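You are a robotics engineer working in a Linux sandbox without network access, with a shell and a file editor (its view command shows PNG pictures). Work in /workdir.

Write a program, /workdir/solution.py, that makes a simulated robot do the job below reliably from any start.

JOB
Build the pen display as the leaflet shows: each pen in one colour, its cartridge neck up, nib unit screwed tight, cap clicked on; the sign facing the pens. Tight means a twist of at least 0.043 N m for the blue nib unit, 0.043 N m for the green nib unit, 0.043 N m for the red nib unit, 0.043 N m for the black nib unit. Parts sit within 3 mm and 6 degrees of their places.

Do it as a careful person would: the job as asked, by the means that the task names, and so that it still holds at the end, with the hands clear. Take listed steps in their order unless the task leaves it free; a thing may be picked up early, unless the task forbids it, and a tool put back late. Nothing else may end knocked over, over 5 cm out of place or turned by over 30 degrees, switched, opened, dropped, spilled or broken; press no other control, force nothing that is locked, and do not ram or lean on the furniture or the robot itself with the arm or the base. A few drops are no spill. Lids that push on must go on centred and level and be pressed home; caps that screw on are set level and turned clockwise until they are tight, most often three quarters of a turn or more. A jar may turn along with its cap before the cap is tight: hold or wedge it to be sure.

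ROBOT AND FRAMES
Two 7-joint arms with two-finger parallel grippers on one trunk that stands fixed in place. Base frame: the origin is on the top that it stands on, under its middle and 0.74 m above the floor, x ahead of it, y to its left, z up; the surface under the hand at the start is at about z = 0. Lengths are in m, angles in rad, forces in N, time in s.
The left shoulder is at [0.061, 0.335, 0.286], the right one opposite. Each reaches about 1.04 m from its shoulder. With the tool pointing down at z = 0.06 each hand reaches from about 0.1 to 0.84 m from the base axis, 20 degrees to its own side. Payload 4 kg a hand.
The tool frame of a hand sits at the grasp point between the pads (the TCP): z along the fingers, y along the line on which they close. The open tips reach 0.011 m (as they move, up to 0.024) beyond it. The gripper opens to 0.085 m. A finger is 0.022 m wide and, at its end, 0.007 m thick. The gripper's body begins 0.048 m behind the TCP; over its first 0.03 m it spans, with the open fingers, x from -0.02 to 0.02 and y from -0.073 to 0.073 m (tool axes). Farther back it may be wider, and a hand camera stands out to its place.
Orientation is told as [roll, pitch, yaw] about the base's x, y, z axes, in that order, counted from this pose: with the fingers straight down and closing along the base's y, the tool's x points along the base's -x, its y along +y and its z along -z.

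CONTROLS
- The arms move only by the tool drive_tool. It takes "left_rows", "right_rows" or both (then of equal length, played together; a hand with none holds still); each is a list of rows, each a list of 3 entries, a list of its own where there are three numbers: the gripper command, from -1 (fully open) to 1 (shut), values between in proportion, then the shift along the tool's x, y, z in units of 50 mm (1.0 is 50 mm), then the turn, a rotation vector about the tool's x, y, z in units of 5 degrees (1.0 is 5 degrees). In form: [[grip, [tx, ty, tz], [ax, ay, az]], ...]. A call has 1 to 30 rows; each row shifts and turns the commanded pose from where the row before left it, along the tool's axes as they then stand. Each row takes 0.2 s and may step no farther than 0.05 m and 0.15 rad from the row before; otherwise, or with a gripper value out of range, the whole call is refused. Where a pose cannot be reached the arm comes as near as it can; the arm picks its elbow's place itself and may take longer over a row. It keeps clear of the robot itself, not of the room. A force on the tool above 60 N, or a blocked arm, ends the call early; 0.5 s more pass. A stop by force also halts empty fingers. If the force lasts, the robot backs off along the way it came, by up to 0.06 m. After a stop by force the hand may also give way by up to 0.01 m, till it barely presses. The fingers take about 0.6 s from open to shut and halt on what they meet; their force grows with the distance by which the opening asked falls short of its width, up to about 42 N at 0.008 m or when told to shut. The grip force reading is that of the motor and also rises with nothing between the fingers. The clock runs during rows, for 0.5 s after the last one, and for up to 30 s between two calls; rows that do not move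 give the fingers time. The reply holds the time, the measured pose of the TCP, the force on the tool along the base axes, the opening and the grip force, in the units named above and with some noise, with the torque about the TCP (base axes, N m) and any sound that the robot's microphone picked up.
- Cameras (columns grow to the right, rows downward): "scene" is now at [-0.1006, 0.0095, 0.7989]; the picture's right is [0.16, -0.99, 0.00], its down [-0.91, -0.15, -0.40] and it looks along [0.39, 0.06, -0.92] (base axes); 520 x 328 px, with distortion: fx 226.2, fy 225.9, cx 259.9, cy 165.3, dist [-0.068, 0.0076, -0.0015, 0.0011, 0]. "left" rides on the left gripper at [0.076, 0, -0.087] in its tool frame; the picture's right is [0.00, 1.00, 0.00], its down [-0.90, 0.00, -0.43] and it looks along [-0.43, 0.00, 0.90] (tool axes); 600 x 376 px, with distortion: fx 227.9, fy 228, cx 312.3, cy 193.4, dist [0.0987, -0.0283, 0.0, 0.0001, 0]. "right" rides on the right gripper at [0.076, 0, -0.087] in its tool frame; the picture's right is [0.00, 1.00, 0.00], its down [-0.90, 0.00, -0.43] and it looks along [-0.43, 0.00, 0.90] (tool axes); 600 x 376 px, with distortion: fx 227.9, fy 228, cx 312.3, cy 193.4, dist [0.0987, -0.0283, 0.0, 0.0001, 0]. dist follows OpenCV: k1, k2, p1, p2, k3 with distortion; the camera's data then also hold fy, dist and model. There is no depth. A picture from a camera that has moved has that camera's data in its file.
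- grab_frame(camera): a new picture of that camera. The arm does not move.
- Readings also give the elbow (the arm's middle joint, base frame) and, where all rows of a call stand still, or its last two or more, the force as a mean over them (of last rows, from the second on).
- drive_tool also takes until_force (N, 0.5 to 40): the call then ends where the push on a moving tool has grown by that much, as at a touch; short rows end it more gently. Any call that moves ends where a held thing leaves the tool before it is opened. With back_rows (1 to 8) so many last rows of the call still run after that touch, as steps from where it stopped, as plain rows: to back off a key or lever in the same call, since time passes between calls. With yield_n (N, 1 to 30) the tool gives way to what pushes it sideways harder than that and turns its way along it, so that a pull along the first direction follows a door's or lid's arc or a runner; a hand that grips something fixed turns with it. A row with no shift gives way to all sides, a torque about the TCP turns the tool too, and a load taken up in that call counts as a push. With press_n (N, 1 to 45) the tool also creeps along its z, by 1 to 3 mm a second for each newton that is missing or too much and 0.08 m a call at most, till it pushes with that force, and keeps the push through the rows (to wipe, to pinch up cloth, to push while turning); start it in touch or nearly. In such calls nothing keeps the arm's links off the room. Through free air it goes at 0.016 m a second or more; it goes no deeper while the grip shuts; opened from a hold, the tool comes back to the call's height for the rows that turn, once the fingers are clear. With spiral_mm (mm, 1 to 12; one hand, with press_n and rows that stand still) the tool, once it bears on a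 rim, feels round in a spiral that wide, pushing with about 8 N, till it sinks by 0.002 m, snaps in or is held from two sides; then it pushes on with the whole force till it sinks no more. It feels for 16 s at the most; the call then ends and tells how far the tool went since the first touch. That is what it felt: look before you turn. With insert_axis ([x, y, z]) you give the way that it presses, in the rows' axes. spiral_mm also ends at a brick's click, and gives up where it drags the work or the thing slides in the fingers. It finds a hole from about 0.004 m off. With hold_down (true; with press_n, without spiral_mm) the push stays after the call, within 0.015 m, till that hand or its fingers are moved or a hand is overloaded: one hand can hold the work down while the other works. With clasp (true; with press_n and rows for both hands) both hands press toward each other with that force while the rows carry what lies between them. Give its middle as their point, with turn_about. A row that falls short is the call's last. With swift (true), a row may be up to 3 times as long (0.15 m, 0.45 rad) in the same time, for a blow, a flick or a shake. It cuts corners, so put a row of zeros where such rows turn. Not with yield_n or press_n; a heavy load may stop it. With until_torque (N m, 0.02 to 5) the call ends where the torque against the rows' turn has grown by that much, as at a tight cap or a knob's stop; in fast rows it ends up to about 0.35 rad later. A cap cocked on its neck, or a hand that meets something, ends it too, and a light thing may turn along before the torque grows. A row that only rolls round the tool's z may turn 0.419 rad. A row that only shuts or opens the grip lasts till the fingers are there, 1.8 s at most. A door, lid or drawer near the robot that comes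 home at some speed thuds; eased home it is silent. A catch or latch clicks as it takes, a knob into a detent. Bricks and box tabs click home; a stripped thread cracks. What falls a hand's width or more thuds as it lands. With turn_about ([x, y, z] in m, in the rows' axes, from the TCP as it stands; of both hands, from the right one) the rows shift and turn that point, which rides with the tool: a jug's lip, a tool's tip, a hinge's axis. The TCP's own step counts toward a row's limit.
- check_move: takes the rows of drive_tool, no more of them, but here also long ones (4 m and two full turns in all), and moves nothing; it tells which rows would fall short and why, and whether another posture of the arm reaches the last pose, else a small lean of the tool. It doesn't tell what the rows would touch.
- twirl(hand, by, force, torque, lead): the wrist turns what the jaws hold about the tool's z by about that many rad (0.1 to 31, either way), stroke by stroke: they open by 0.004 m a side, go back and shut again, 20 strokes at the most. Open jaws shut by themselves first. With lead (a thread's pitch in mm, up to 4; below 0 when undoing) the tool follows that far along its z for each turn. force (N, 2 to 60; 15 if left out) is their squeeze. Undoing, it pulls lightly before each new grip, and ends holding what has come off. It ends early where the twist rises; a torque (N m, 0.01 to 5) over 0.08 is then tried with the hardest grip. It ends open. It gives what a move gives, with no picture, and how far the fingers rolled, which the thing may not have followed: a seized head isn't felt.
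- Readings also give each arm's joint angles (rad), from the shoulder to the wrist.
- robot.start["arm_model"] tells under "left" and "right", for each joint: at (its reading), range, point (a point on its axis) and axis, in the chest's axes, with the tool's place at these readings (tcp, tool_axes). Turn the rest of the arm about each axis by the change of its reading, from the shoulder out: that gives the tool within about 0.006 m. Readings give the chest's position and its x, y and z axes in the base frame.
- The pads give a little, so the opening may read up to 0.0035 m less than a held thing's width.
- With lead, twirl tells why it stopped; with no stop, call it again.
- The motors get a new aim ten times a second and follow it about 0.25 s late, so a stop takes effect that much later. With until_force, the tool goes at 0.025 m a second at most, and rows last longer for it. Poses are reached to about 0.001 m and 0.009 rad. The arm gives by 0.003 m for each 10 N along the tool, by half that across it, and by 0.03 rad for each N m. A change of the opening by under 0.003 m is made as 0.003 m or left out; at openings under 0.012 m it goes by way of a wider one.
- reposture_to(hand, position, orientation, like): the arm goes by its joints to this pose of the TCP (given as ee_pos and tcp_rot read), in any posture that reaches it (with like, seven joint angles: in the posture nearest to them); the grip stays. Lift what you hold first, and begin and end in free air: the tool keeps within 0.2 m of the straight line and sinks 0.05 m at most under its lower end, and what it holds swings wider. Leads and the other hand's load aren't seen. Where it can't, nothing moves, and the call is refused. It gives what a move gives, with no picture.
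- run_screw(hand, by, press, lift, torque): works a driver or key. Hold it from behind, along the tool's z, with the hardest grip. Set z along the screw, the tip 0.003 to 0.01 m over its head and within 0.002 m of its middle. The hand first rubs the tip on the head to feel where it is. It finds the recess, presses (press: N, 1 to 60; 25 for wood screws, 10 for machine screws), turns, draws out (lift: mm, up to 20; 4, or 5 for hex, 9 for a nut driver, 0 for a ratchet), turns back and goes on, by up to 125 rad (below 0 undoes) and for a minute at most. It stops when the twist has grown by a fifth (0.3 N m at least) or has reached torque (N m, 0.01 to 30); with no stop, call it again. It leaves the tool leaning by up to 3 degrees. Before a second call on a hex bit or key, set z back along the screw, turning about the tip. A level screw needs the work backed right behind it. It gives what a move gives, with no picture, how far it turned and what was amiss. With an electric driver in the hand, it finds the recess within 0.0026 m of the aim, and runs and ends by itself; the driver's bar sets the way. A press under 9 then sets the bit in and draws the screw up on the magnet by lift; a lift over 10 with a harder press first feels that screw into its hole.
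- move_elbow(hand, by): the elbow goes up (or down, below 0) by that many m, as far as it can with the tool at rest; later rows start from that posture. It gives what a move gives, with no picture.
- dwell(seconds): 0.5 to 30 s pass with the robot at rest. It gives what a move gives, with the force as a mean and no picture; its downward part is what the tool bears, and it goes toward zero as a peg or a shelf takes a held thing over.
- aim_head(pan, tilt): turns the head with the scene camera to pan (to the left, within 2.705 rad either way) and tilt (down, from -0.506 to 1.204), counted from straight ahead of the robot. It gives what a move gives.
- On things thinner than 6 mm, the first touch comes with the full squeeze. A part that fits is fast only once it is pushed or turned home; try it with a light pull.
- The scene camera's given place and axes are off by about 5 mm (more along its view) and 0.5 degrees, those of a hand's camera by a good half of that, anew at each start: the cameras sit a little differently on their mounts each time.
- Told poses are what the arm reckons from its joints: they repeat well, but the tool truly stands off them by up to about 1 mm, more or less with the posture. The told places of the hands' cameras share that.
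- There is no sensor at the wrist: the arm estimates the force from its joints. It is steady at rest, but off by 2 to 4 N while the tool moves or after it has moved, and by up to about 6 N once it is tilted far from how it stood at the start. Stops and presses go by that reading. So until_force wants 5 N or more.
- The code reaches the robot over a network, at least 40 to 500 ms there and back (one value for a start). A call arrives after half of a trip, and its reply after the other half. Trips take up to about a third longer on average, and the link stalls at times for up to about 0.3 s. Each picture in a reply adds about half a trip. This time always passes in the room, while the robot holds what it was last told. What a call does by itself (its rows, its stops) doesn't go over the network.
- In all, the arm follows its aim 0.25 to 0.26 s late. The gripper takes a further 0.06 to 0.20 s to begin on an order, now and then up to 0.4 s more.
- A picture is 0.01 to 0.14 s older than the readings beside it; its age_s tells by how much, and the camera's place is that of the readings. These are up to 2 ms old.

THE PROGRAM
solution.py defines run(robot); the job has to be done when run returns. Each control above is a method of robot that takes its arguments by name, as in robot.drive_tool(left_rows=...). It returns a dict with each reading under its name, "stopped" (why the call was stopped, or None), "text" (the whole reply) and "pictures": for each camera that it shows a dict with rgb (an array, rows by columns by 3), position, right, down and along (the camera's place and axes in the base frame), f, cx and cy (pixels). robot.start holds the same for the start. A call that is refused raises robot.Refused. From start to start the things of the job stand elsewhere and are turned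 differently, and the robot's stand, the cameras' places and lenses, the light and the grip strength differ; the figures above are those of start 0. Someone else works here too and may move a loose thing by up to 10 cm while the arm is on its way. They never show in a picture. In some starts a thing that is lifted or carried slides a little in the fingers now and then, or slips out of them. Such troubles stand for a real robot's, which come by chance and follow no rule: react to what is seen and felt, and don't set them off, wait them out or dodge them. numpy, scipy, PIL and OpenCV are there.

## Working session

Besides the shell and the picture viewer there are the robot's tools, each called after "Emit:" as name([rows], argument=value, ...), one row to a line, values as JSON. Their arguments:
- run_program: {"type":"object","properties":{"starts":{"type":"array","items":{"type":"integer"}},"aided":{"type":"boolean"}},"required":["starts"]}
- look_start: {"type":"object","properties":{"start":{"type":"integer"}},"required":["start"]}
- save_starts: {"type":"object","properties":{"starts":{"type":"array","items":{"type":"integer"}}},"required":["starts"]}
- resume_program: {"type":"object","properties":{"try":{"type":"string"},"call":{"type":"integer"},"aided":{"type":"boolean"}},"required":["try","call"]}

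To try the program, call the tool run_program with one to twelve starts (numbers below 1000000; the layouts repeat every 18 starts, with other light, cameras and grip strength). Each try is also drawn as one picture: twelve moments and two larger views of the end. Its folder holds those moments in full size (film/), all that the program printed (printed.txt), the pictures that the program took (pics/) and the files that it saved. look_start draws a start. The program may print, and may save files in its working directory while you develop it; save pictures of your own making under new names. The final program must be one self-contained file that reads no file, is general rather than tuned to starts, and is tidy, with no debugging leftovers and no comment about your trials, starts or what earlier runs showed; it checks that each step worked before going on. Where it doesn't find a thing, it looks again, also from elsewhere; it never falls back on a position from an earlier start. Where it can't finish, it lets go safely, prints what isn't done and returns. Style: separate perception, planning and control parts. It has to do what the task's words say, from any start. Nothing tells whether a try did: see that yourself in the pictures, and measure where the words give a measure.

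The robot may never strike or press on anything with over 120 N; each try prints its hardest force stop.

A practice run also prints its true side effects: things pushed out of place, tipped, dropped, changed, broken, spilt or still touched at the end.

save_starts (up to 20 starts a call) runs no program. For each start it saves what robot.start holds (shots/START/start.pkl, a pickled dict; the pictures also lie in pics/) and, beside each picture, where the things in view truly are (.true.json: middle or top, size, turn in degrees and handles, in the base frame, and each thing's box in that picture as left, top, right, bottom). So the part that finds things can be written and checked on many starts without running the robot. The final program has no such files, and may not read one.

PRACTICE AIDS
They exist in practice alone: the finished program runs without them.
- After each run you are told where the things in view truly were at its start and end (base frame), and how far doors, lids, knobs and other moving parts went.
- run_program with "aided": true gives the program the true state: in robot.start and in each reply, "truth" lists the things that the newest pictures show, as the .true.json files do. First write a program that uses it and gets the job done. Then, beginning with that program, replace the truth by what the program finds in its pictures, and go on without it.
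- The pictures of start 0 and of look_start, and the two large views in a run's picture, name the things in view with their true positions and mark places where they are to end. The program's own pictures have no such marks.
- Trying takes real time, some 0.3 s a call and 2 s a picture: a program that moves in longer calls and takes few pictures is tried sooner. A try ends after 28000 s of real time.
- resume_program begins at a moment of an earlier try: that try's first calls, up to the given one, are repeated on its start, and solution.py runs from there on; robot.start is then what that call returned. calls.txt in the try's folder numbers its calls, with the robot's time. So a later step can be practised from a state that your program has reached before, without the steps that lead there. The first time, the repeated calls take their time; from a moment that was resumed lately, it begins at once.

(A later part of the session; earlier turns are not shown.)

```bash
cd /workdir; ls dev dev/src; wc -l dev/src/*; cat /tmp/t11.py; ls runs 2>/dev/null | tail -30; ls
```

```text
dev:
build.py
collect.py
collect2.py
crop.py
e1.py
e2.py
e3.py
e4.py
e5.py
e6.py
ed.py
g1.py
g2.py
g3.py
g4.py
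g5.py
g6.py
k1.py
k2.py
kin0.py
lg.sh
lib.py
m1.py
m2.py
m3.py
met.py
mount0.pkl
mounts.pkl
p1.py
p2.py
p3.py
p4.py
prelude.py
rv.py
scene0.pkl
scene1.pkl
scene10.pkl
scene11.pkl
scene12.pkl
scene13.pkl
scene14.pkl
scene15.pkl
scene16.pkl
scene17.pkl
scene19.pkl
scene2.pkl
scene3.pkl
scene4.pkl
scene5.pkl
scene6.pkl
scene7.pkl
scene8.pkl
scene9.pkl
sheet.py
show.py
src
src_015
src_016
xlib.py

dev/src:
00_head.py
10_shapes.py
20_views.py
22_edges.py
24_parts.py
28_scene.py
40_kinematics.py
42_routes.py
44_grasps.py
50_control.py
52_eyes.py
54_skills.py
60_job.py
   103 dev/src/00_head.py
   248 dev/src/10_shapes.py
   146 dev/src/20_views.py
   149 dev/src/22_edges.py
   208 dev/src/24_parts.py
   213 dev/src/28_scene.py
   100 dev/src/40_kinematics.py
   118 dev/src/42_routes.py
   344 dev/src/44_grasps.py
   145 dev/src/50_control.py
   133 dev/src/52_eyes.py
   314 dev/src/54_skills.py
   120 dev/src/60_job.py
  2341 total
exec(open('/workdir/dev/rv.py').read().split("if __name__")[0])
from multiprocessing import Pool
KN = {BARREL: 'pen barrel', CARTRIDGE: 'ink cartridge', NIB: 'nib unit', CAP: 'pen cap', BOTTLE: 'ink bottle'}
def job(s):
    global note
    r=Run(f'016_start{s}'); out=[]; L=[l.split() for l in open(r.dir+'/log.txt')]
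    for w in L:
        if len(w)>4 and w[2]=='inspect':
            c=int(w[0]); S=r.scene(c); g=[h for h in S.hands.values() if h.held][0]; p=g.held
            so=float([x for x in w[3:7] if x[0].isdigit()][0])
            c2=min(k for k in r.V if k>c); old=r.scene(c2).by[p.name].place
            t0=time.time(); pl,sc=fit_held(r.view(c),g.pose,p,IN_FINGERS); dt=time.time()-t0; pl=centred(pl,p.kind)
            d=(origin(pl)-origin(old))/MM
            if np.abs(d).max()>1 or sc<so-.1 or sc<.35: out.append(f'{s} {c} {p.name} old {so} new {sc:.2f} {place_change(old,pl)} {dt:.1f}s')
        if len(w)>4 and w[2]=='seated':
            c=int(w[0]); S=r.scene(c); nm=' '.join(w[3:5]) if w[4] in('barrel','cartridge','cap','sign') else ' '.join(w[3:6]); p=S.by[nm]
            V=[r.view(k) for k in sorted(k for k in r.V if k<=c)[-3:]]; got=[]
            note=lambda *a: got.append(a); S.follow(S.stand,V); S.shows_seated(p,V); a=got[-1]
            if a[2]<.35 or p.kind is SIGN: out.append(f'{s} {c} SEATED {nm} {a[2]:.2f} {a[3]} {a[4]:.1f}')
    return out
with Pool(2) as p: R=sum(p.map(job,[2,3,5,6,9,10,11]),[])
print('\n'.join(R))
011_start19
011_start2
011_start3
011_start4
011_start5
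011_start6
011_start7
011_start8
011_start9
012_start13
012_start14
012_start15
012_start16
012_start17
013_start0
014_start0
015_start0
016_start1
016_start10
016_start11
016_start12
016_start2
016_start3
016_start4
016_start5
016_start6
016_start7
016_start8
016_start9
017_start0
dev
pics
runs
shots
solution.py
start0
truth.py
```

```bash
cd /workdir/dev/src; cat 00_head* 10_shapes* 20_views*
```

```text
"""Builds the pen display that the leaflet shows, with a two-armed robot.

The file has five parts: geometry, models of the things, perception, planning and control. The job at
the end ties them together. Poses are 4 x 4 matrices in the base frame, lengths are in metres.
"""
import functools
import itertools
from dataclasses import dataclass, field

import cv2
import numpy as np
from scipy import ndimage
from scipy.spatial.transform import Rotation

MM = 0.001
DEG = np.pi / 180
X, Y, Z = np.eye(3)


# ======================================================================================================
# Geometry
# ======================================================================================================

def unit(vectors):
    vectors = np.asarray(vectors, float)
    return vectors / np.maximum(np.linalg.norm(vectors, axis=-1, keepdims=True), 1e-12)


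def angle_between(a, b):
    return float(np.arccos(np.clip(unit(a) @ unit(b), -1, 1)))


def skew(v):
    return np.array([[0, -v[2], v[1]], [v[2], 0, -v[0]], [-v[1], v[0], 0]])


def shift(vector):
    pose = np.eye(4)
    pose[:3, 3] = vector
    return pose


def turn(rotation_vector):
    pose = np.eye(4)
    angle = np.linalg.norm(rotation_vector)
    if angle > 1e-12:
        k = skew(np.asarray(rotation_vector) / angle)
        pose[:3, :3] += np.sin(angle) * k + (1 - np.cos(angle)) * k @ k
    return pose


def rotation_of(pose):
    return Rotation.from_matrix(pose[:3, :3]).as_rotvec()


def inverse(pose):
    result = np.eye(4)
    result[:3, :3] = pose[:3, :3].T
    result[:3, 3] = -pose[:3, 3] @ pose[:3, :3]
    return result


def transform(pose, points):
    return np.asarray(points) @ pose[:3, :3].T + pose[:3, 3]


def origin(pose):
    return pose[:3, 3]


def axis(pose):
    return pose[:3, 2]


def yaw_of(pose):
    return float(np.arctan2(pose[1, 0], pose[0, 0]))


def heading(angle):
    return np.array([np.cos(angle), np.sin(angle), 0.0])


def pose_along(position, z_axis, x_hint):
    """The pose at a position with the given z axis and its x axis as near to the hint as can be."""
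    pose = shift(position)
    pose[:3, 2] = unit(z_axis)
    pose[:3, 1] = unit(np.cross(z_axis, x_hint))
    pose[:3, 0] = np.cross(pose[:3, 1], pose[:3, 2])
    return pose


def swing(a, b):
    """The rotation vector of the shortest turn from one direction to another."""
    return unit(np.cross(a, b)) * angle_between(a, b)


def distance(a, b):
    return float(np.linalg.norm(origin(a) - origin(b)))


def distance_from_segment(points, a, b):
    shares = np.clip((points - a) @ (b - a) / ((b - a) @ (b - a)), 0, 1)
    return float(np.linalg.norm(points - a - np.outer(shares, b - a), axis=1).min())


# ======================================================================================================
# Models of the things and of the gripper
# ======================================================================================================

class Piece:
    """A convex solid between two polygons with the same number of corners."""

    def __init__(self, bottom, top, material):
        self.bottom, self.top, self.material = np.array(bottom, float), np.array(top, float), material
        self.corners = np.vstack([self.bottom, self.top])
        base, ahead = self.bottom, np.roll(self.bottom, -1, axis=0)
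        lid = np.cross(base[1] - base[0], base[2] - base[0])
        normals = unit(np.vstack([np.cross(ahead - base, self.top - base), lid, lid]))
        anchors = np.vstack([base, base[0], self.top[0]])
        normals *= np.sign(np.sum((anchors - self.corners.mean(0)) * normals, axis=1))[:, None]
        self.normals, self.offsets = normals, np.sum(normals * anchors, axis=1)

    def moved(self, pose):
        return Piece(transform(pose, self.bottom), transform(pose, self.top), self.material)

    def edges(self):
        """Each edge as its two ends and the normals of its two faces."""
        count = len(self.bottom)
        for i in range(count):
            j = (i + 1) % count
            yield self.bottom[j], self.top[j], self.normals[i], self.normals[j]
            yield self.bottom[i], self.bottom[j], self.normals[i], self.normals[count]
            yield self.top[i], self.top[j], self.normals[i], self.normals[count + 1]

    def faces(self):
        """Each face as quadrilaterals, with its normal."""
        count = len(self.bottom)
        for i in range(count):
            j = (i + 1) % count
            yield (self.bottom[i], self.bottom[j], self.top[j], self.top[i]), self.normals[i]
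        for ring, normal in ((self.bottom, self.normals[count]), (self.top, self.normals[count + 1])):
            for i in range(count // 2 - 1):
                yield (ring[i], ring[i + 1], ring[-i - 2], ring[-i - 1]), normal


def polygon(radius, z, sides=24):
    """A regular polygon with a flat toward +x; the radius is that of its flats."""
    angles = (np.arange(sides) + 0.5) * 2 * np.pi / sides
    radius = radius / np.cos(np.pi / sides) if sides < 12 else radius
    return np.c_[radius * np.cos(angles), radius * np.sin(angles), np.full(sides, z)]


def rectangle(x0, x1, y0, y1, z):
    return np.array([[x0, y0, z], [x1, y0, z], [x1, y1, z], [x0, y1, z]], float)


def bevelled(x, y, bevel, z):
    """A rectangle of these half sides with its corners cut off."""
    half = [(x - bevel, -y), (x, bevel - y), (x, y - bevel), (x - bevel, y)]
    return np.array([(side * a, side * b, z) for side in (1, -1) for a, b in half], float)


def lathe(z0, z1, r0, r1, material, sides=24):
    """A cylinder or cone around z, given in millimetres."""
    return Piece(polygon(r0, z0, sides) * MM, polygon(r1, z1, sides) * MM, material)


def box(xs, ys, zs, material):
    """A box, given by its ranges in millimetres."""
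    return Piece(rectangle(*xs, *ys, zs[0]) * MM, rectangle(*xs, *ys, zs[1]) * MM, material)


def extruded(half_width, outline, material='black'):
    """A prism along x, given by its outline in millimetres."""
    return Piece(*(np.array([(x, y, z) for y, z in outline]) * MM for x in (-half_width, half_width)), material)


def midpoints(length, spacing):
    count = max(1, round(length / spacing))
    return (np.arange(count) + 0.5) / count


class Shape:
    """A union of convex pieces. Marks are outlines by which it is found, its top face lying to their left."""

    def __init__(self, pieces, marks=(), spacing=2 * MM):
        self.pieces, self.marks, self.spacing = pieces, marks, spacing
        self.materials = np.array([piece.material for piece in pieces] + [''])
        self.normals = np.vstack([piece.normals for piece in pieces])
        self.offsets = np.concatenate([piece.offsets for piece in pieces])
        self.firsts = np.cumsum([0] + [len(piece.offsets) for piece in pieces[:-1]])
        corners = np.vstack([piece.corners for piece in pieces])
        self.low, self.high = corners.min(0), corners.max(0)
        self.centre = (self.low + self.high) / 2
        self.radius = np.linalg.norm(corners - self.centre, axis=1).max()

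    def clearance(self, points):
        """A lower bound on each point's distance from the shape, negative inside."""
        heights = points @ self.normals.T - self.offsets
        return np.maximum.reduceat(heights, self.firsts, axis=1).min(1)

    def cast(self, eye, points, margin=0.0):
        """What the rays from the eye through the points meet first: its material, and the share of the way to it."""
        rate = (points - eye) @ self.normals.T
        crossing = (self.offsets + margin - self.normals @ eye) / np.where(rate == 0, 1e-12, rate)
        enter = np.maximum.reduceat(np.where(rate < 0, crossing, 0), self.firsts, axis=1)
        leave = np.minimum.reduceat(np.where(rate >= 0, crossing, np.inf), self.firsts, axis=1)
        enter = np.c_[np.where(enter < leave, enter, np.inf), np.full(len(points), 1e6)]
        return self.materials[enter.argmin(1)], enter.min(1)

    def edges(self):
        """Points along the marks, or else along all edges: each with its direction and its faces' normals."""
        if self.marks:
            lines = [(a, b, Z, -Z) for mark in self.marks for a, b in zip(mark, np.roll(mark, -1, axis=0))]
        else:
            lines = [edge for piece in self.pieces for edge in piece.edges()]
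        samples = [(a + share * (b - a), unit(b - a), first, second) for a, b, first, second in lines
                   for share in midpoints(np.linalg.norm(b - a), self.spacing)]
        return np.array(samples).transpose(1, 0, 2)

    def outline(self, eye, pixel):
        """The edges seen from the eye: points, directions across them, and the materials behind and ahead."""
        points, along, first, second = self.edges
        rays = points - eye
        across = unit(np.cross(rays, along))
        if self.marks:
            return points, across, np.full(len(points), self.materials[0]), np.full(len(points), '')
        facing = np.array([np.sum(normal * rays, axis=1) < 0 for normal in (first, second)])
        sharp = np.sum(first * second, axis=1) < 0.7
        keep = (facing[0] != facing[1]) | (facing[0] & sharp)
        points, across = points[keep], across[keep]
        seen = self.cast(eye, points, -0.3 * MM)[1] > 1 - 0.5 * MM / np.linalg.norm(points - eye, axis=1)
        behind, ahead = (self.cast(eye, points + side * pixel * across)[0] for side in (-1, 1))
        flip = behind == ''
        across[flip] *= -1
        behind, ahead = np.where(flip, ahead, behind), np.where(flip, behind, ahead)
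        keep = seen & (behind != ahead)
        return points[keep], across[keep], behind[keep], ahead[keep]

    @functools.cache
    def hull(self, step):
        """Points along all edges and across all faces, for collision checks."""
        points = []
        for piece in self.pieces:
            for (a, b, c, d), _ in piece.faces():
                u = np.linspace(0, 1, 2 + int(np.linalg.norm(b - a) / step))[:, None, None]
                v = np.linspace(0, 1, 2 + int(np.linalg.norm(d - a) / step))[None, :, None]
                points.append(((a + u * (b - a)) * (1 - v) + (d + u * (c - d)) * v).reshape(-1, 3))
        points = np.vstack(points)
        points = points[np.unique(np.round(points / (step / 3)), axis=0, return_index=True)[1]]
        return points[self.clearance(points) > -0.5 * MM]


OPEN_GAP = 0.0853
CAMERA_IN_TOOL = pose_along([0.076, 0, -0.087], [-0.43, 0, 0.903], Y)


def fingertip(gap):
    """How far the fingertips reach beyond the TCP at an opening."""
    return 0.011 + np.sqrt(0.0575 ** 2 - (gap / 2 - 0.0057) ** 2) - 0.044


@functools.cache
def gripper(gap_mm):
    """The palm, the fingers and their links at an opening, in the tool's frame."""
    pad, tip = gap_mm / 2, fingertip(gap_mm * MM) / MM
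    knuckle = (63 + 0.11 * gap_mm, -63 - 0.26 * gap_mm)
    links = ((11, [(pad, tip), (pad + 7.5, tip), (pad + 7.5, tip - 38), (pad, tip - 38)]),
             (12, [(pad + 3, tip - 6), (pad + 12.5, tip - 6), (pad + 31, tip - 47), (pad + 3, tip - 50)]),
             (19, [(pad + 1, tip - 39), (pad + 14, tip - 39), (21, -84), (7, -84)]),
             (15, [(pad + 19, tip - 51), (pad + 31, tip - 47), knuckle, (30, -90)]))
    pieces = [extruded(width, [(side * y, z) for y, z in outline]) for width, outline in links for side in (1, -1)]
    return Shape(pieces + [extruded(14, [(-20, -50), (20, -50), (42, -82), (42, -105), (-42, -105), (-42, -82)])])


WRIST = Shape([lathe(-310, -100, 40, 40, 'white', 12), box((35, 102), (-15, 15), (-130, -84), 'black'),
               box((-56, -28), (-20, 20), (-125, -85), 'black'), box((35, 82), (-47, 47), (-165, -135), 'white')])
CAMERA_CORNERS = np.vstack([piece.corners for piece in WRIST.pieces[1::2]])
LIMB = Shape([lathe(0, 420, 50, 50, 'white', 12)])

PENS = ('blue', 'green', 'red', 'black')
INKS = ('purple', 'orange')
STAND_TOP, STAND_FLOOR = 30 * MM, 8 * MM
PEN_HOLES = {colour: np.array([x, -30, 0]) * MM for colour, x in zip(PENS, (-72, -24, 24, 72))}
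INK_WELLS = {colour: np.array([x, 27, 0]) * MM for colour, x in zip(INKS, (-85, 85))}
SIGN_SLOT = np.array([0, 35, 0]) * MM

STAND = Shape([box((-120, 120), (-60, 60), (0, 30), 'white')], spacing=3 * MM, marks=[
    rectangle(-120, 120, -60, 60, 30) * MM, rectangle(-46, 46, -2.1, 2.1, 30)[::-1] * MM + SIGN_SLOT,
    *(polygon(9, 30, 6)[::-1] * MM + hole for hole in PEN_HOLES.values()),
    *(polygon(18, 30)[::-1] * MM + well for well in INK_WELLS.values())])

BOARD_TOP, RACK_TOP, RACK_FLOOR = 12 * MM, 24 * MM, 6 * MM
ROWS = [[np.array([x, y, 0]) * MM for x in (-75, -25, 25, 75)] for y in (0, -52)]
RACK_SLOT = np.array([0, 58, 0]) * MM
RACK = Shape([box((-105, 105), (-80, 80), (0, 24), 'wood')], [rectangle(-105, 105, -80, 80, 24) * MM], 4 * MM)
BOARD = Shape([box((-105, 105), (-80, 80), (0, 12), 'wood')]
              + [lathe(12, 24, 5.2, 5.2, 'wood', 12).moved(shift(place)) for row in ROWS for place in row],
              [rectangle(-105, 105, -80, 80, 12) * MM], 4 * MM)
TRAY = Shape([Piece(bevelled(146, 111, 10, 0) * MM, bevelled(152, 117, 10, 44) * MM, 'grey'),
              Piece(rectangle(-135, 135, -100, 100, 44) * MM, rectangle(-80, 80, -45, 45, 115) * MM, 'grey')],
             [rectangle(-152, 152, -117, 117, 44) * MM, rectangle(-145, 145, -110, 110, 44)[::-1] * MM], 5 * MM)
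LEANING = shift([0, -0.0965, 0.003]) @ turn(X * 54 * DEG)
LEAFLET = Shape([extruded(210, [(-97, 0), (97, 0), (95, 266), (-97, 3)], 'white')], spacing=5 * MM, marks=[
    transform(LEANING, rectangle(-210, 210, 0, 325, 0) * MM),
    transform(LEANING, rectangle(31, 177, 12, 77, 0)[::-1] * MM)])
MAST = Shape([Piece(polygon(60, 0, 12) * MM, polygon(40, 800, 12) * MM - 0.1 * X, 'black')])


@dataclass(frozen=True)
class Kind:
    """A kind of part. Its origin is the middle of its lower end; lengths in the profile are millimetres."""
    name: str
    colours: tuple
    profile: tuple      # sections from below: (from, to, lower radius, upper radius, material or None for its colour)
    seat: float         # the height of its lower end in the finished display
    entry: float        # the height at which its lower end meets what takes it
    top_grip: float     # how far above its lower end the fingertips are when it is held from above
    flats: int = 0      # how many flat sides it has, one of them toward +x; none if it is round

    @property
    def length(self):
        return self.profile[-1][1] * MM

    def radius(self, height):
        heights = np.ravel([(low, high - 1e-6) for low, high, *_ in self.profile]) * MM
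        return np.interp(height, heights, np.ravel([section[2:4] for section in self.profile]) * MM)

    def width(self, low, high):
        """Its greatest thickness between two heights."""
        return 2 * self.radius(np.linspace(low, high, 20)).max()

    @functools.cache
    def shape(self, colour):
        if self is SIGN:
            return Shape([box((-1.5, 1.3), (-45, 45), (0, 110), 'white'), box((1.3, 1.5), (-45, 45), (0, 110), colour)])
        return Shape([lathe(*size, material or colour, 24 if material or not self.flats else self.flats)
                      for *size, material in self.profile])


BARREL = Kind('barrel', PENS, ((0, 78, 8.5, 8.5, None), (78, 86, 6, 6, 'gold')), STAND_FLOOR, STAND_TOP, 56 * MM, 6)
CARTRIDGE = Kind('cartridge', PENS, ((0, 65, 3.4, 3.4, None), (65, 73, 3.2, 3.2, 'white')), 34.5 * MM, 94 * MM, 58 * MM)
NIB = Kind('nib unit', PENS, ((0, 3, 8.6, 8.6, 'gold'), (3, 14, 8.5, 8.5, None), (14, 24, 6.2, 6.2, None),
                              (24, 32, 6.2, 5.2, None), (32, 51, 3.6, 1, 'gold')), 86.5 * MM, 107.5 * MM, 18 * MM)
CAP = Kind('cap', PENS, ((0, 3, 8.7, 8.7, None), (3, 7, 9, 9, 'gold'), (7, 44, 8.8, 8.7, None),
                         (44, 47, 8.7, 6.5, None)), 100 * MM, 138 * MM, 25 * MM)
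BOTTLE = Kind('ink bottle', INKS, ((0, 13.5, 17, 17, None), (13.5, 30, 17.2, 17.2, 'white'), (30, 34, 17, 17, None),
                                   (34, 42, 17, 12, None), (42, 58.5, 13, 13, None)), STAND_FLOOR, STAND_TOP, 43 * MM)
SIGN = Kind('sign', ('teal',), ((0, 110, 1.5, 1.5, None),), STAND_FLOOR, STAND_TOP, 85 * MM, 2)
LEAFLET_STEPS = (BARREL, CARTRIDGE, NIB, CAP, BOTTLE, SIGN)


# ======================================================================================================
# Perception
# ======================================================================================================

@dataclass(eq=False)
class Thing:
    """A thing in the room. Its place is its pose on what carries it, if anything does; None while it isn't known."""
    name: str
    shape: Shape
    place: np.ndarray = None
    carrier: object = None
    kind: Kind = None
    colour: str = None
    last_seen: np.ndarray = None

    @property
    def pose(self):
        return self.place if self.carrier is None else self.carrier.pose @ self.place

    def put(self, pose, carrier=None):
        if pose is not None or self.place is not None:
            self.last_seen = transform(self.pose if pose is None else pose, self.shape.centre)
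        self.place, self.carrier = pose if carrier is None else inverse(carrier.pose) @ pose, carrier

    @property
    def centre(self):
        return transform(self.pose, self.shape.centre)

    def clearance(self, points):
        return self.shape.clearance(transform(inverse(self.pose), points))

    def hides(self, eye, points, margin):
        rays, toward = unit(points - eye), self.centre - eye
        near = np.linalg.norm(np.cross(rays, toward), axis=1) < self.shape.radius + margin
        if near.any():
            local = inverse(self.pose)
            near[near] = self.shape.cast(transform(local, eye), transform(local, points[near]), margin)[1] < 1
        return near


COLOURS = {'blue': (57, 80, 142), 'green': (54, 116, 64), 'red': (161, 50, 53), 'purple': (107, 60, 145),
           'orange': (187, 101, 30), 'gold': (170, 125, 45), 'teal': (40, 105, 115), 'wood': (213, 168, 121),
           'black': (55, 52, 50), 'white': (210, 205, 195), 'grey': (150, 150, 150)}


def balanced(image):
    """The image with its colour cast taken out and its grey surfaces, mostly the table, brought to one level."""
    pixels = image[::4, ::4].reshape(-1, 3)
    top = pixels.max(1)
    grey = pixels[(pixels.min(1) > 0.67 * top) & (top > 0.6 * np.median(top)) & (top < 250)]
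    if len(grey) < 100:
        return image
    return image * np.float32(140 / np.median(grey.mean(1)) / np.median(grey / grey.mean(1, keepdims=True), axis=0))


def shade(image, material):
    levels = np.log(image + 8) - np.log(np.float32(COLOURS[material]) + 8)
    brightness = levels @ np.float32([1 / 3] * 3)
    tint = levels - brightness[..., None]
    return brightness * {'black': -0.6, 'white': 0.3}.get(material, 0) - np.sqrt((tint * tint) @ np.float32([1] * 3))


def likeness(image, material):
    """For each pixel, how much more it looks like a material than the table and the wood do."""
    return shade(image, material) - shade(np.float32([COLOURS['grey'], COLOURS['wood']]), material).max()


def softened(difference):
    return difference / (np.abs(difference) + 0.1)


class Mount:
    """How a hand camera truly sits, against where the robot says it does."""

    def __init__(self):
        self.correction = np.eye(4)
        self.calibrated = False


class View:
    """A hand camera's picture, with the tools' poses and openings at that time; the first tool carries it."""

    def __init__(self, picture, mount, tools):
        self.told = pose_along(picture['position'], picture['along'], picture['right'])
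        self.mount, self.tools = mount, tools
        self.focal = np.array([picture['f'], picture.get('fy', picture['f'])])
        self.middle = np.array([picture['cx'], picture['cy']])
        self.distortion = np.array(picture.get('dist', np.zeros(5)), float)
        self.image = balanced(cv2.GaussianBlur(picture['rgb'].astype(np.float32), (0, 0), 0.6))
        self.masks, self.maps = {}, {}

    @property
    def pose(self):
        return self.told @ self.mount.correction

    @property
    def eye(self):
        return origin(self.pose)

    def project(self, points):
        local = transform(inverse(self.pose), points)
        flat = np.clip(local[..., :2] / np.maximum(local[..., 2:], 1e-4), -1.6, 1.6)
        x, y = flat[..., 0], flat[..., 1]
        k1, k2, p1, p2, k3 = self.distortion
        square = np.minimum(x * x + y * y, 2.6)
        gain = 1 + square * (k1 + square * (k2 + square * k3)) + 2 * p1 * y + 2 * p2 * x
        return (flat * gain[..., None] + square[..., None] * [p2, p1]) * self.focal + self.middle

    @property
    def open_mask(self):
        """The pixels that no gripper covers."""
        calibrated = self.mount.calibrated
        if calibrated not in self.masks:
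            covered = np.zeros(self.image.shape[:2], np.uint8)
            for index, (tool, gap) in enumerate(self.tools):
                for piece in gripper(round(gap / MM)).pieces + (WRIST.pieces if index else []):
                    points = transform(tool, (piece.corners[:, None] + piece.corners[None]).reshape(-1, 3) / 2)
                    points = points[(points - self.eye) @ axis(self.pose) > 0.02]
                    if len(points) > 2:
                        cv2.fillConvexPoly(covered, cv2.convexHull(np.round(self.project(points)).astype(np.int32)), 1)
            covered[[0, -1]] = covered[:, [0, -1]] = 1
            reach = 5 if calibrated else 25
            self.masks[calibrated] = 1 - cv2.dilate(covered, np.ones((reach, reach), np.uint8)).astype(np.float32)
        return self.masks[calibrated]

    def sees(self, points, others=(), margin=1.5 * MM):
        seen = sample(self.open_mask, self.project(points)) > 0.99
        for thing in others:
            seen[seen] = ~thing.hides(self.eye, points[seen], margin)
        return seen

    def likeness(self, material):
        if material not in self.maps:
            self.maps[material] = likeness(self.image, material)
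        return self.maps[material]


def sample(image, pixels):
    """An image's values at any array of pixel positions; zero outside it."""
    flat = pixels.reshape(-1, 2).astype(np.float32)
    padded = np.zeros((len(flat) // 1024 + 1, 1024, 2), np.float32)
    padded.reshape(-1, 2)[:len(flat)] = flat
    values = cv2.remap(image, padded, None, cv2.INTER_LINEAR)
    return values.reshape(-1, *image.shape[2:])[:len(flat)].reshape(pixels.shape[:-1] + image.shape[2:])
```

```bash
cd /workdir/dev/src; cat 22_edges* 24_parts*
```

```text
def contrast(inner, outer, beyond):
    """For each edge, a mix of red, green and blue that is high on its inner side and blind to shadows outside."""
    inside = unit(np.reshape([COLOURS[name] for name in inner], (-1, 3)))
    outside = unit(np.reshape([COLOURS.get(name, seen) for name, seen in zip(outer, beyond)], (-1, 3)))
    outside[inner == 'wood'] = unit(COLOURS['grey'])
    lighter = np.isin(inner, ('white', 'grey')) * (outer == '') + 1.0 * (outer == 'black') - 1.0 * (inner == 'black')
    return unit(inside - outside * np.sum(inside * outside, axis=1, keepdims=True) + lighter[:, None] * 0.4)


@dataclass
class Edges:
    """Model points on edges, how far off the picture shows each edge, and how that changes as the point moves."""
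    points: np.ndarray
    slopes: np.ndarray
    offsets: np.ndarray
    found: np.ndarray

    def rows(self, pivot):
        return np.c_[self.slopes, np.cross(self.points - pivot, self.slopes)]

    def weights(self, reach):
        weights = self.found / (1 + (self.offsets / max(0.5, reach / 4)) ** 2)
        return weights / (0.4 ** 2 * (1 + weights.sum() / 60))


def measure_edges(view, shape, pose, reach, others):
    """Looks for a shape's edges within so many pixels of where a pose puts them."""
    eye = transform(inverse(pose), view.eye)
    pixel = np.linalg.norm(eye - shape.centre) / view.focal[0]
    points, across, inner, outer = shape.outline(eye, 0.7 * pixel)
    points, across = transform(pose, points), across @ pose[:3, :3].T
    seen = view.sees(points, others)
    points, across, inner, outer = points[seen], across[seen], inner[seen], outer[seen]
    pixels = view.project(points)
    jacobian = (view.project(points[:, None] + 1e-5 * np.eye(3)) - pixels[:, None]) / 1e-5
    along = np.einsum('nk,nkj->nj', np.cross(across, points - view.eye), jacobian)
    normals = unit(along[:, ::-1] * [1, -1])
    normals *= np.sign(np.einsum('nk,nkj,nj->n', across, jacobian, normals))[:, None]
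    steps = np.arange(-reach - 1, reach + 1.01, 0.5)
    profiles = sample(view.image, pixels[:, None] + steps[:, None] * normals[:, None])
    levels = np.einsum('nsc,nc->ns', profiles, contrast(inner, outer, profiles[:, -1]))
    drops, steps = levels[:, :-2] - levels[:, 2:], steps[1:-1]
    peaks = (drops[:, 1:-1] >= drops[:, :-2]) & (drops[:, 1:-1] >= drops[:, 2:])
    merit = np.where(peaks, drops[:, 1:-1], 0) * np.exp(-0.5 * (steps[1:-1] / reach) ** 2)
    best, index = merit.argmax(1) + 1, np.arange(len(points))
    before, peak, after = (drops[index, best + k] for k in (-1, 0, 1))
    offsets = steps[best] + 0.25 * np.clip((after - before) / np.maximum(2 * peak - before - after, 1e-6), -1, 1)
    return Edges(points, np.einsum('nkj,nj->nk', jacobian, normals), offsets, merit.max(1, initial=0) > 3)


def nudged(pose, pivot, change):
    return shift(pivot + change[:3]) @ turn(change[3:]) @ shift(-pivot) @ pose


def slack(sideways, upward, tilt, yaw):
    """Standard deviations of a pose, from millimetres and degrees."""
    return np.array([sideways * MM, sideways * MM, upward * MM, tilt * DEG, tilt * DEG, yaw * DEG])


ON_TABLE = slack(30, 0.3, 0.05, 20)


def fit(views, shape, pose, sigmas, others=(), reaches=(4, 2.5, 1.5, 1.5), frames=None):
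    """Refines a pose on the edges in some views; gives it and the share of the edges that agree.

    With frames, one for each view, the pose is counted in the frame and the shape moves with it.
    """
    frames = frames or [np.eye(4)] * len(views)
    pivot, change, agreeing = transform(pose, shape.centre), np.zeros(6), []
    for reach in reaches:
        normal, pull = np.diag(sigmas ** -2.0), -change / sigmas ** 2
        agreeing = []
        for view, frame in zip(views, frames):
            edges = measure_edges(view, shape, frame @ nudged(pose, pivot, change), reach, others)
            rows = edges.rows(transform(frame, pivot + change[:3])) @ np.kron(np.eye(2), frame[:3, :3])
            weighted = rows.T * edges.weights(reach)
            normal, pull = normal + weighted @ rows, pull + weighted @ edges.offsets
            agreeing += list(edges.found & (np.abs(edges.offsets) < 1))
        change = change + np.linalg.solve(normal, pull)
    return nudged(pose, pivot, change), sum(agreeing) / max(len(agreeing), 12)


def calibrate(mount, views, stands):
    """Fits the camera's mount and the stand's pose together, given the stand's pose as each view has it."""
    sigmas = np.r_[slack(30, 0.5, 0.05, 20), slack(4, 4, 0.5, 0.5)]
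    measured = [measure_edges(view, STAND, stand, 1.5, ()) for view, stand in zip(views, stands)]
    in_camera = [inverse(view.pose) @ stand for view, stand in zip(views, stands)]
    start, first = mount.correction, shift(origin(stands[0]) * [1, 1, 0]) @ turn(Z * yaw_of(stands[0]))
    change = np.zeros(12)
    for _ in range(4):
        normal, pull = np.diag(sigmas ** -2.0), -change / sigmas ** 2
        joint = nudged(first, origin(first), change[:6])
        for view, edges, stand, relative in zip(views, measured, stands, in_camera):
            as_seen = transform(stand @ inverse(relative) @ inverse(view.pose) @ joint @ inverse(stand), edges.points)
            rows = np.c_[edges.rows(origin(first)), -edges.rows(view.eye) @ np.kron(np.eye(2), view.pose[:3, :3])]
            weighted = rows.T * edges.weights(1.5)
            normal = normal + weighted @ rows
            pull = pull + weighted @ (edges.offsets + np.sum(edges.slopes * (edges.points - as_seen), axis=1))
        change = change + np.linalg.solve(normal, pull)
        mount.correction = start @ nudged(np.eye(4), np.zeros(3), change[6:])
    return nudged(first, origin(first), change[:6])


MAP_STEP = 3 * MM
MAP_X, MAP_Y = np.arange(0, 0.78, MAP_STEP), np.arange(-0.81, 0.66, MAP_STEP)


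def map_points(height):
    x, y = np.meshgrid(MAP_X, MAP_Y, indexing='ij')
    return np.stack([x, y, np.full_like(x, height)], axis=-1)


def edge_map(views, height, mix):
    """The mean direction of the steps in brightness or colour on a level plane, as a vector for each map cell."""
    points = map_points(height)
    total, count = np.zeros(points.shape[:2] + (2,), np.float32), np.zeros(points.shape[:2], np.float32)
    for view in views:
        pixels = view.project(points)
        seen = cv2.erode(sample(view.open_mask, pixels), np.ones((3, 3)))
        level = cv2.GaussianBlur(sample(view.image, pixels) @ np.float32(mix), (0, 0), 0.7)
        slope = np.stack(np.gradient(level), axis=-1)
        total += slope / np.hypot(np.linalg.norm(slope, axis=-1), 7)[..., None] * seen[..., None]
        count += seen
    return cv2.GaussianBlur(total / (count[..., None] + 0.5), (0, 0), 0.8)


def match_marks(views, shape, yaws, count=3):
    """The poses on the table at which a shape's level marks best match the pictures, with scores, the best first."""
    points, along = shape.edges[:2]
    level = (np.abs(along[:, 2]) < 0.01) & (points[:, 2] < 0.1)
    points, inward = points[level], np.cross(Z, along[level])
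    heights, layers = np.unique(points[:, 2].round(4), return_inverse=True)
    mix = contrast(shape.materials[:1], shape.materials[-1:], [COLOURS['grey']])[0]
    maps = np.concatenate([edge_map(views, height, mix) for height in heights], axis=-1)
    half = int(np.linalg.norm(points[:, :2], axis=1).max() / MAP_STEP) + 1
    maps = np.pad(maps, ((half, half), (half, half), (0, 0))).transpose(2, 0, 1).copy()
    best, best_yaw = np.full((len(MAP_X), len(MAP_Y)), -np.inf), np.zeros((len(MAP_X), len(MAP_Y)))
    for yaw in yaws:
        cells = np.round(transform(turn(Z * yaw), points) / MAP_STEP).astype(int) + half
        score = np.zeros(best.shape, np.float32)
        for (i, j, _), layer, direction in zip(cells, layers, transform(turn(Z * yaw), inward) / len(points)):
            for k in (0, 1):
                score = cv2.scaleAdd(maps[2 * layer + k, i:i + len(MAP_X), j:j + len(MAP_Y)], direction[k], score)
        best_yaw[score > best] = yaw
        best = np.maximum(best, score)
    peaks = sorted(map(tuple, np.argwhere(best == ndimage.maximum_filter(best, 25))), key=lambda cell: -best[cell])
    return [(shift([MAP_X[i], MAP_Y[j], 0]) @ turn(Z * best_yaw[i, j]), float(best[i, j])) for i, j in peaks[:count]]


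def evidence(views, shape, pose, others=(), least_seen=0.5):
    """How clearly the pictures show a shape's edges at a pose, each with the right colour inside; up to 1."""
    total, weight, whole = 0.0, 0.0, 1e-6
    for view in views:
        eye = transform(inverse(pose), view.eye)
        pixel = np.linalg.norm(eye - shape.centre) / view.focal[0]
        points, across, inner, outer = shape.outline(eye, 0.7 * pixel)
        seen = view.sees(transform(pose, points), others)
        pixels = view.project(transform(pose, [points - 1.2 * pixel * across, points + 1.2 * pixel * across]))
        for material in set(inner):
            for beyond in set(outer[inner == material]):
                group = (inner == material) & (outer == beyond)
                inside, outside = sample(view.likeness(material), pixels[:, group & seen])
                size = np.sqrt(group.sum())
                total += softened(inside - outside).sum() / size
                weight, whole = weight + len(inside) / size, whole + size
    return float(total / max(weight, least_seen * whole))


def resemblance(views, kind, colour, ends, axes, reach):
    """A quick estimate of the evidence for a part in many placements, given by their lower ends and axes."""
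    def step(material, inside, outside):
        inner, outer = sample(view.likeness(material or colour), view.project(np.array([inside, outside])))
        return softened(inner - outer)

    def surface(height, angle, margin=0.0):
        radius = np.maximum(kind.radius(height) + margin, 0)
        return ends + height * axes + radius * (np.cos(angle) * front + np.sin(angle) * side)

    total = 0
    for view in views:
        toward = view.eye - ends - kind.length / 2 * axes
        side = unit(np.cross(axes, toward))
        front = np.cross(side, axes)
        gap = max(reach, 1.1 * np.linalg.norm(toward[0]) / view.focal[0])
        rising = np.sum(toward * axes, axis=1, keepdims=True) > 0
        score, weight = 0, 0
        for low, high, _, _, material in kind.profile:
            heights = (low + midpoints(high - low, 9) * (high - low))[:, None, None] * MM
            sides = np.array([step(material, surface(heights, angle, -gap), surface(heights, angle, gap))
                              for angle in (-np.pi / 2, np.pi / 2)])
            share = np.sqrt(high - low) * (2 if material and colour == 'black' else 1)
            score, weight = score + share * (sides.mean((0, 1)) + sides.min(0).mean(0)) / 2, weight + share
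            if material:
                angles = np.array([-0.9, 0, 0.9])[:, None, None]
                inside = surface((low + high) / 2 * MM, angles)
                for height in (low * MM - gap, high * MM + gap):
                    if 0 < height < kind.length:
                        steps = step(material, inside, surface(height, angles))
                        score, weight = score + 2.5 * (steps.mean(0) + steps.min(0)), weight + 5
        for height, sign, material in ((0, -1, kind.profile[0][4]), (kind.length - 1e-5, 1, kind.profile[-1][4])):
            rim = np.array([surface(height, angle + np.pi * (rising == (sign > 0))) for angle in (-0.7, 0, 0.7)])
            outward = sign * gap * unit(np.cross(toward, side))
            score, weight = score + 3 * step(material, rim - outward, rim + outward).mean(0), weight + 3
        total = total + score / weight
    return total / len(views)


def colour_spots(views, colour, others, count=8):
    """The places low over the table where the pictures agree on a small patch of a colour, the clearest first."""
    heights = np.array([7, 14, 21, 30, 42, 56]) * MM
    maps = []
    for height in heights:
        total, weight = 0, 0.4
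        for view in views:
            pixels = view.project(map_points(height))
            seen, level = sample(view.open_mask, pixels), sample(view.likeness(colour), pixels)
            level = cv2.GaussianBlur(np.where(seen > 0.99, np.maximum(level, 0.15 * level), 2), (0, 0), 0.8)
            patches = cv2.morphologyEx(level, cv2.MORPH_TOPHAT, np.ones((15, 15)))
            total, weight = total + seen * np.minimum(patches, 0.6), weight + seen
        maps.append(cv2.GaussianBlur(total / weight, (0, 0), 1.5))
    maps = np.array(maps)
    cells = np.argwhere((maps == ndimage.maximum_filter(maps, (11, 9, 9))) & (maps > 0.04))
    spots = np.c_[MAP_X[cells[:, 1]], MAP_Y[cells[:, 2]], heights[cells[:, 0]]][np.argsort(-maps[tuple(cells.T)])]
    for thing in others:
        spots = spots[thing.clearance(spots) > (-6 * MM if thing.shape is BOARD else 4 * MM if thing.kind else 1 * MM)]
    return spots[:count]


def views_of_spot(views, spot, others, count=5):
    """The nearest views that show a place and its surroundings."""
    around = spot + np.array([0 * X, X, -X, Y, -Y]) * 0.02
    clear = [view for view in views if view.sees(around).all() and view.sees(spot[None], others, 0)[0]]
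    return sorted(clear, key=lambda view: np.linalg.norm(view.eye - spot))[:count]


def directions(tilts, yaws):
    return np.stack(np.broadcast_arrays(np.sin(tilts) * np.cos(yaws), np.sin(tilts) * np.sin(yaws), np.cos(tilts)), -1)


class Ground:
    """The heights of the table and of the furniture on it around a spot."""

    def __init__(self, spot, things):
        self.corner = spot[:2] - 0.08
        cells = np.stack(np.meshgrid(np.arange(80), np.arange(80)), -1).reshape(-1, 2)
        points, eye = np.c_[self.corner + cells * 2 * MM, np.zeros(len(cells))], spot * [1, 1, 0] + 10 * Z
        shares = [thing.shape.cast(*(transform(inverse(thing.pose), p) for p in (eye, points)))[1]
                  for thing in things if thing.shape in (STAND, RACK, BOARD)]
        self.heights = np.float32(10 * (1 - np.min(shares + [np.ones(len(cells))], axis=0))).reshape(80, 80)

    def lowest(self, kind, places, tilts, yaws):
        """The height of a part's middle where it is let down, at each of these places and in these directions."""
        along, down = directions(tilts, yaws), directions(tilts + np.pi / 2, yaws)
        heights = np.unique(np.r_[np.linspace(0, kind.length, 6), [section[1] * MM for section in kind.profile]] - 1e-5)
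        rims = np.array([(height - kind.length / 2) * along + kind.radius(height) * down for height in heights])
        return (sample(self.heights, (places + rims[..., :2] - self.corner) / (2 * MM)) - rims[..., 2]).max(0)

    def resting(self, kind, places, yaws):
        """The tilt at which a part comes to lie at each place, and the height of its middle."""
        tilts = np.arange(63, 127, 4.5) * DEG
        heights = self.lowest(kind, places, tilts[:, None], yaws)
        return tilts[heights.argmin(0)], heights.min(0)


def guesses(kind, spot, ground, random):
    """Placements to begin a search with, lying, upright and leaning: rows of x, y, yaw, tilt and lift."""
    yaws, along, across = np.mgrid[0:2 * np.pi:10 * DEG, -0.4:0.41:0.07, -3:4].reshape(3, -1)
    places = spot[:2] + (along * kind.length * np.array([np.cos(yaws), np.sin(yaws)])
                         + across * 3.3 * MM * np.array([-np.sin(yaws), np.cos(yaws)])).T
    lying = np.c_[places, yaws, ground.resting(kind, places, yaws)[0], 0 * yaws]
    upright = np.mgrid[-7:8, -7:8, 0:3, :1, :1].reshape(5, -1).T * [2.5 * MM, 2.5 * MM, 120 * DEG, 0, 0]
    upright[:, :2] += spot[:2]
    leaning = random.permutation(lying)[:400] + random.normal(0, [0, 0, 0, 30 * DEG, 6 * MM], (400, 5))
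    return np.vstack([lying, upright, leaning])


def placements(views, kind, colour, spot, ground):
    """A few different poses of a part near a spot, with their scores, from a random search that favours rest."""
    random = np.random.default_rng(0)
    tries = guesses(kind, spot, ground, random)
    for spread, reach, families in ((2, 3.5, 24), (1.6, 2.7, 16), (1.2, 2, 10), (0.8, 1.6, 6), (0.5, 1.3, 4), (0, 1.2, 4)):
        places, yaws, tilts, lifts = tries[:, :2], tries[:, 2], tries[:, 3], np.abs(tries[:, 4])
        axes, heights = directions(tilts, yaws), ground.lowest(kind, places, tilts, yaws) + lifts
        ends = np.c_[places, heights] - kind.length / 2 * axes
        unrest = np.minimum(np.abs(heights - ground.resting(kind, places, yaws)[1]), lifts + 0.03 * np.abs(tilts))
        scores = resemblance(views, kind, colour, ends, axes, reach * MM) - 0.15 * np.tanh(unrest / (8 * MM))
        left, best = np.argsort(-scores), []
        while len(left) and len(best) < families:
            best.append(left[0])
            apart = [np.linalg.norm(end[left] - end[left[0]], axis=1) for end in (ends, ends + kind.length * axes)]
            left = left[np.maximum(*apart) > 6 * MM]
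        best = list(dict.fromkeys(best + [np.argmax(scores - np.abs(tilts))]))
        if scores[best[0]] < 0.1:
            break
        children = np.repeat(tries[best], 400 // len(best), axis=0)
        noise = random.normal(0, spread, children.shape) * [MM, MM, 3 * DEG, 1.5 * DEG, 0.4 * MM]
        tries = np.vstack([tries[best], children + noise])
    return [(pose_along(ends[i], axes[i], heading(yaws[i] + np.pi / 2)), float(scores[i])) for i in best]


LYING, STANDING = slack(2, 1, 4, 6), slack(2, 0.7, 0.3, 1)
FAINT, DISTINCT, CLEAR = 0.25, 0.4, 0.5


def colour_lead(views, part, pose, others):
    """By how much the middle of a pen part looks more like its own colour than like that of any other pen."""
    heights = [low + share * (high - low) for low, high, *_, material in part.kind.profile if not material
               for share in midpoints(high - low, 3)]
    points = transform(pose, np.outer(heights, Z) * MM)
    seen = np.vstack([sample(view.image, view.project(points[view.sees(points, others, 0)])) for view in views])
    if not len(seen):
        return 0.0
    leads = {colour: 0.06 if colour == 'black' else np.percentile(likeness(seen, colour), 65) for colour in PENS}
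    return leads.pop(part.colour) - max(leads.values())


def weighed(views, part, pose, sigmas, others, reaches=(2, 1.5)):
    """A pose of a part fitted to the pictures, and a score up to 1 for how clearly it is seen there."""
    pose = fit(views, part.shape, pose, sigmas, others, reaches)[0]
    lead = colour_lead(views, part, pose, others) if part.colour in PENS else 0
    doubt = lead * (2 if part.kind in (BARREL, CARTRIDGE) else 5)
    return pose, float(evidence(views, part.shape, pose, others) * np.clip(1 + doubt, 0.4, 1))


def match_part(views, part, spot, others):
    """The best pose for a loose part near a spot, and its score."""
    options = placements(views, part.kind, part.colour, spot, Ground(spot, others))
    matches = [(options[0][0], 0.0)]
    for pose, rough in options:
        upright = axis(pose)[2] > np.cos(12 * DEG)
        if rough > max(0.1, options[0][1] - (0.3 if upright else 0.15)):
            start = shift(origin(pose) + (axis(pose) - Z) * part.kind.length / 2) if upright else pose
            pose, score = weighed(views, part, start, STANDING if upright else LYING, others)
            matches.append((pose, score if upright else min(score + 0.1, 0.7 * score + 0.3 * rough)))
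    return max(matches, key=lambda match: match[1])


def overlap(thing, pose, other, other_pose):
    """Whether two parts, or two pieces of furniture, would run through each other at these poses."""
    if thing.kind is None:
        outlines = (np.float32(transform(place, rectangle(*np.c_[shape.low, shape.high][:2].ravel(), 0))[:, :2] / MM)
                    for shape, place in ((thing.shape, pose), (other.shape, other_pose)))
        return cv2.intersectConvexConvex(*outlines)[0] * MM ** 2 > 0.002
    core = transform(pose, np.outer(np.linspace(0.1, 0.9, 9), thing.kind.length * Z))
    return other.shape.clearance(transform(inverse(other_pose), core)).min() < 1 * MM


def share_out(options, least):
    """The best choice among the matches of several things in which no two overlap and each has a least score."""
    lists = [[(None, least, None)] + sorted(matches, key=lambda match: -match[1])[:4] for matches in options.values()]
    for choice in sorted(itertools.product(*lists), key=lambda choice: -sum(match[1] for match in choice)):
        found = {thing: match for thing, match in zip(options, choice) if match[0] is not None}
        if not any(overlap(a, found[a][0], b, found[b][0]) for a, b in itertools.combinations(found, 2)):
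            return found
    return {}
```

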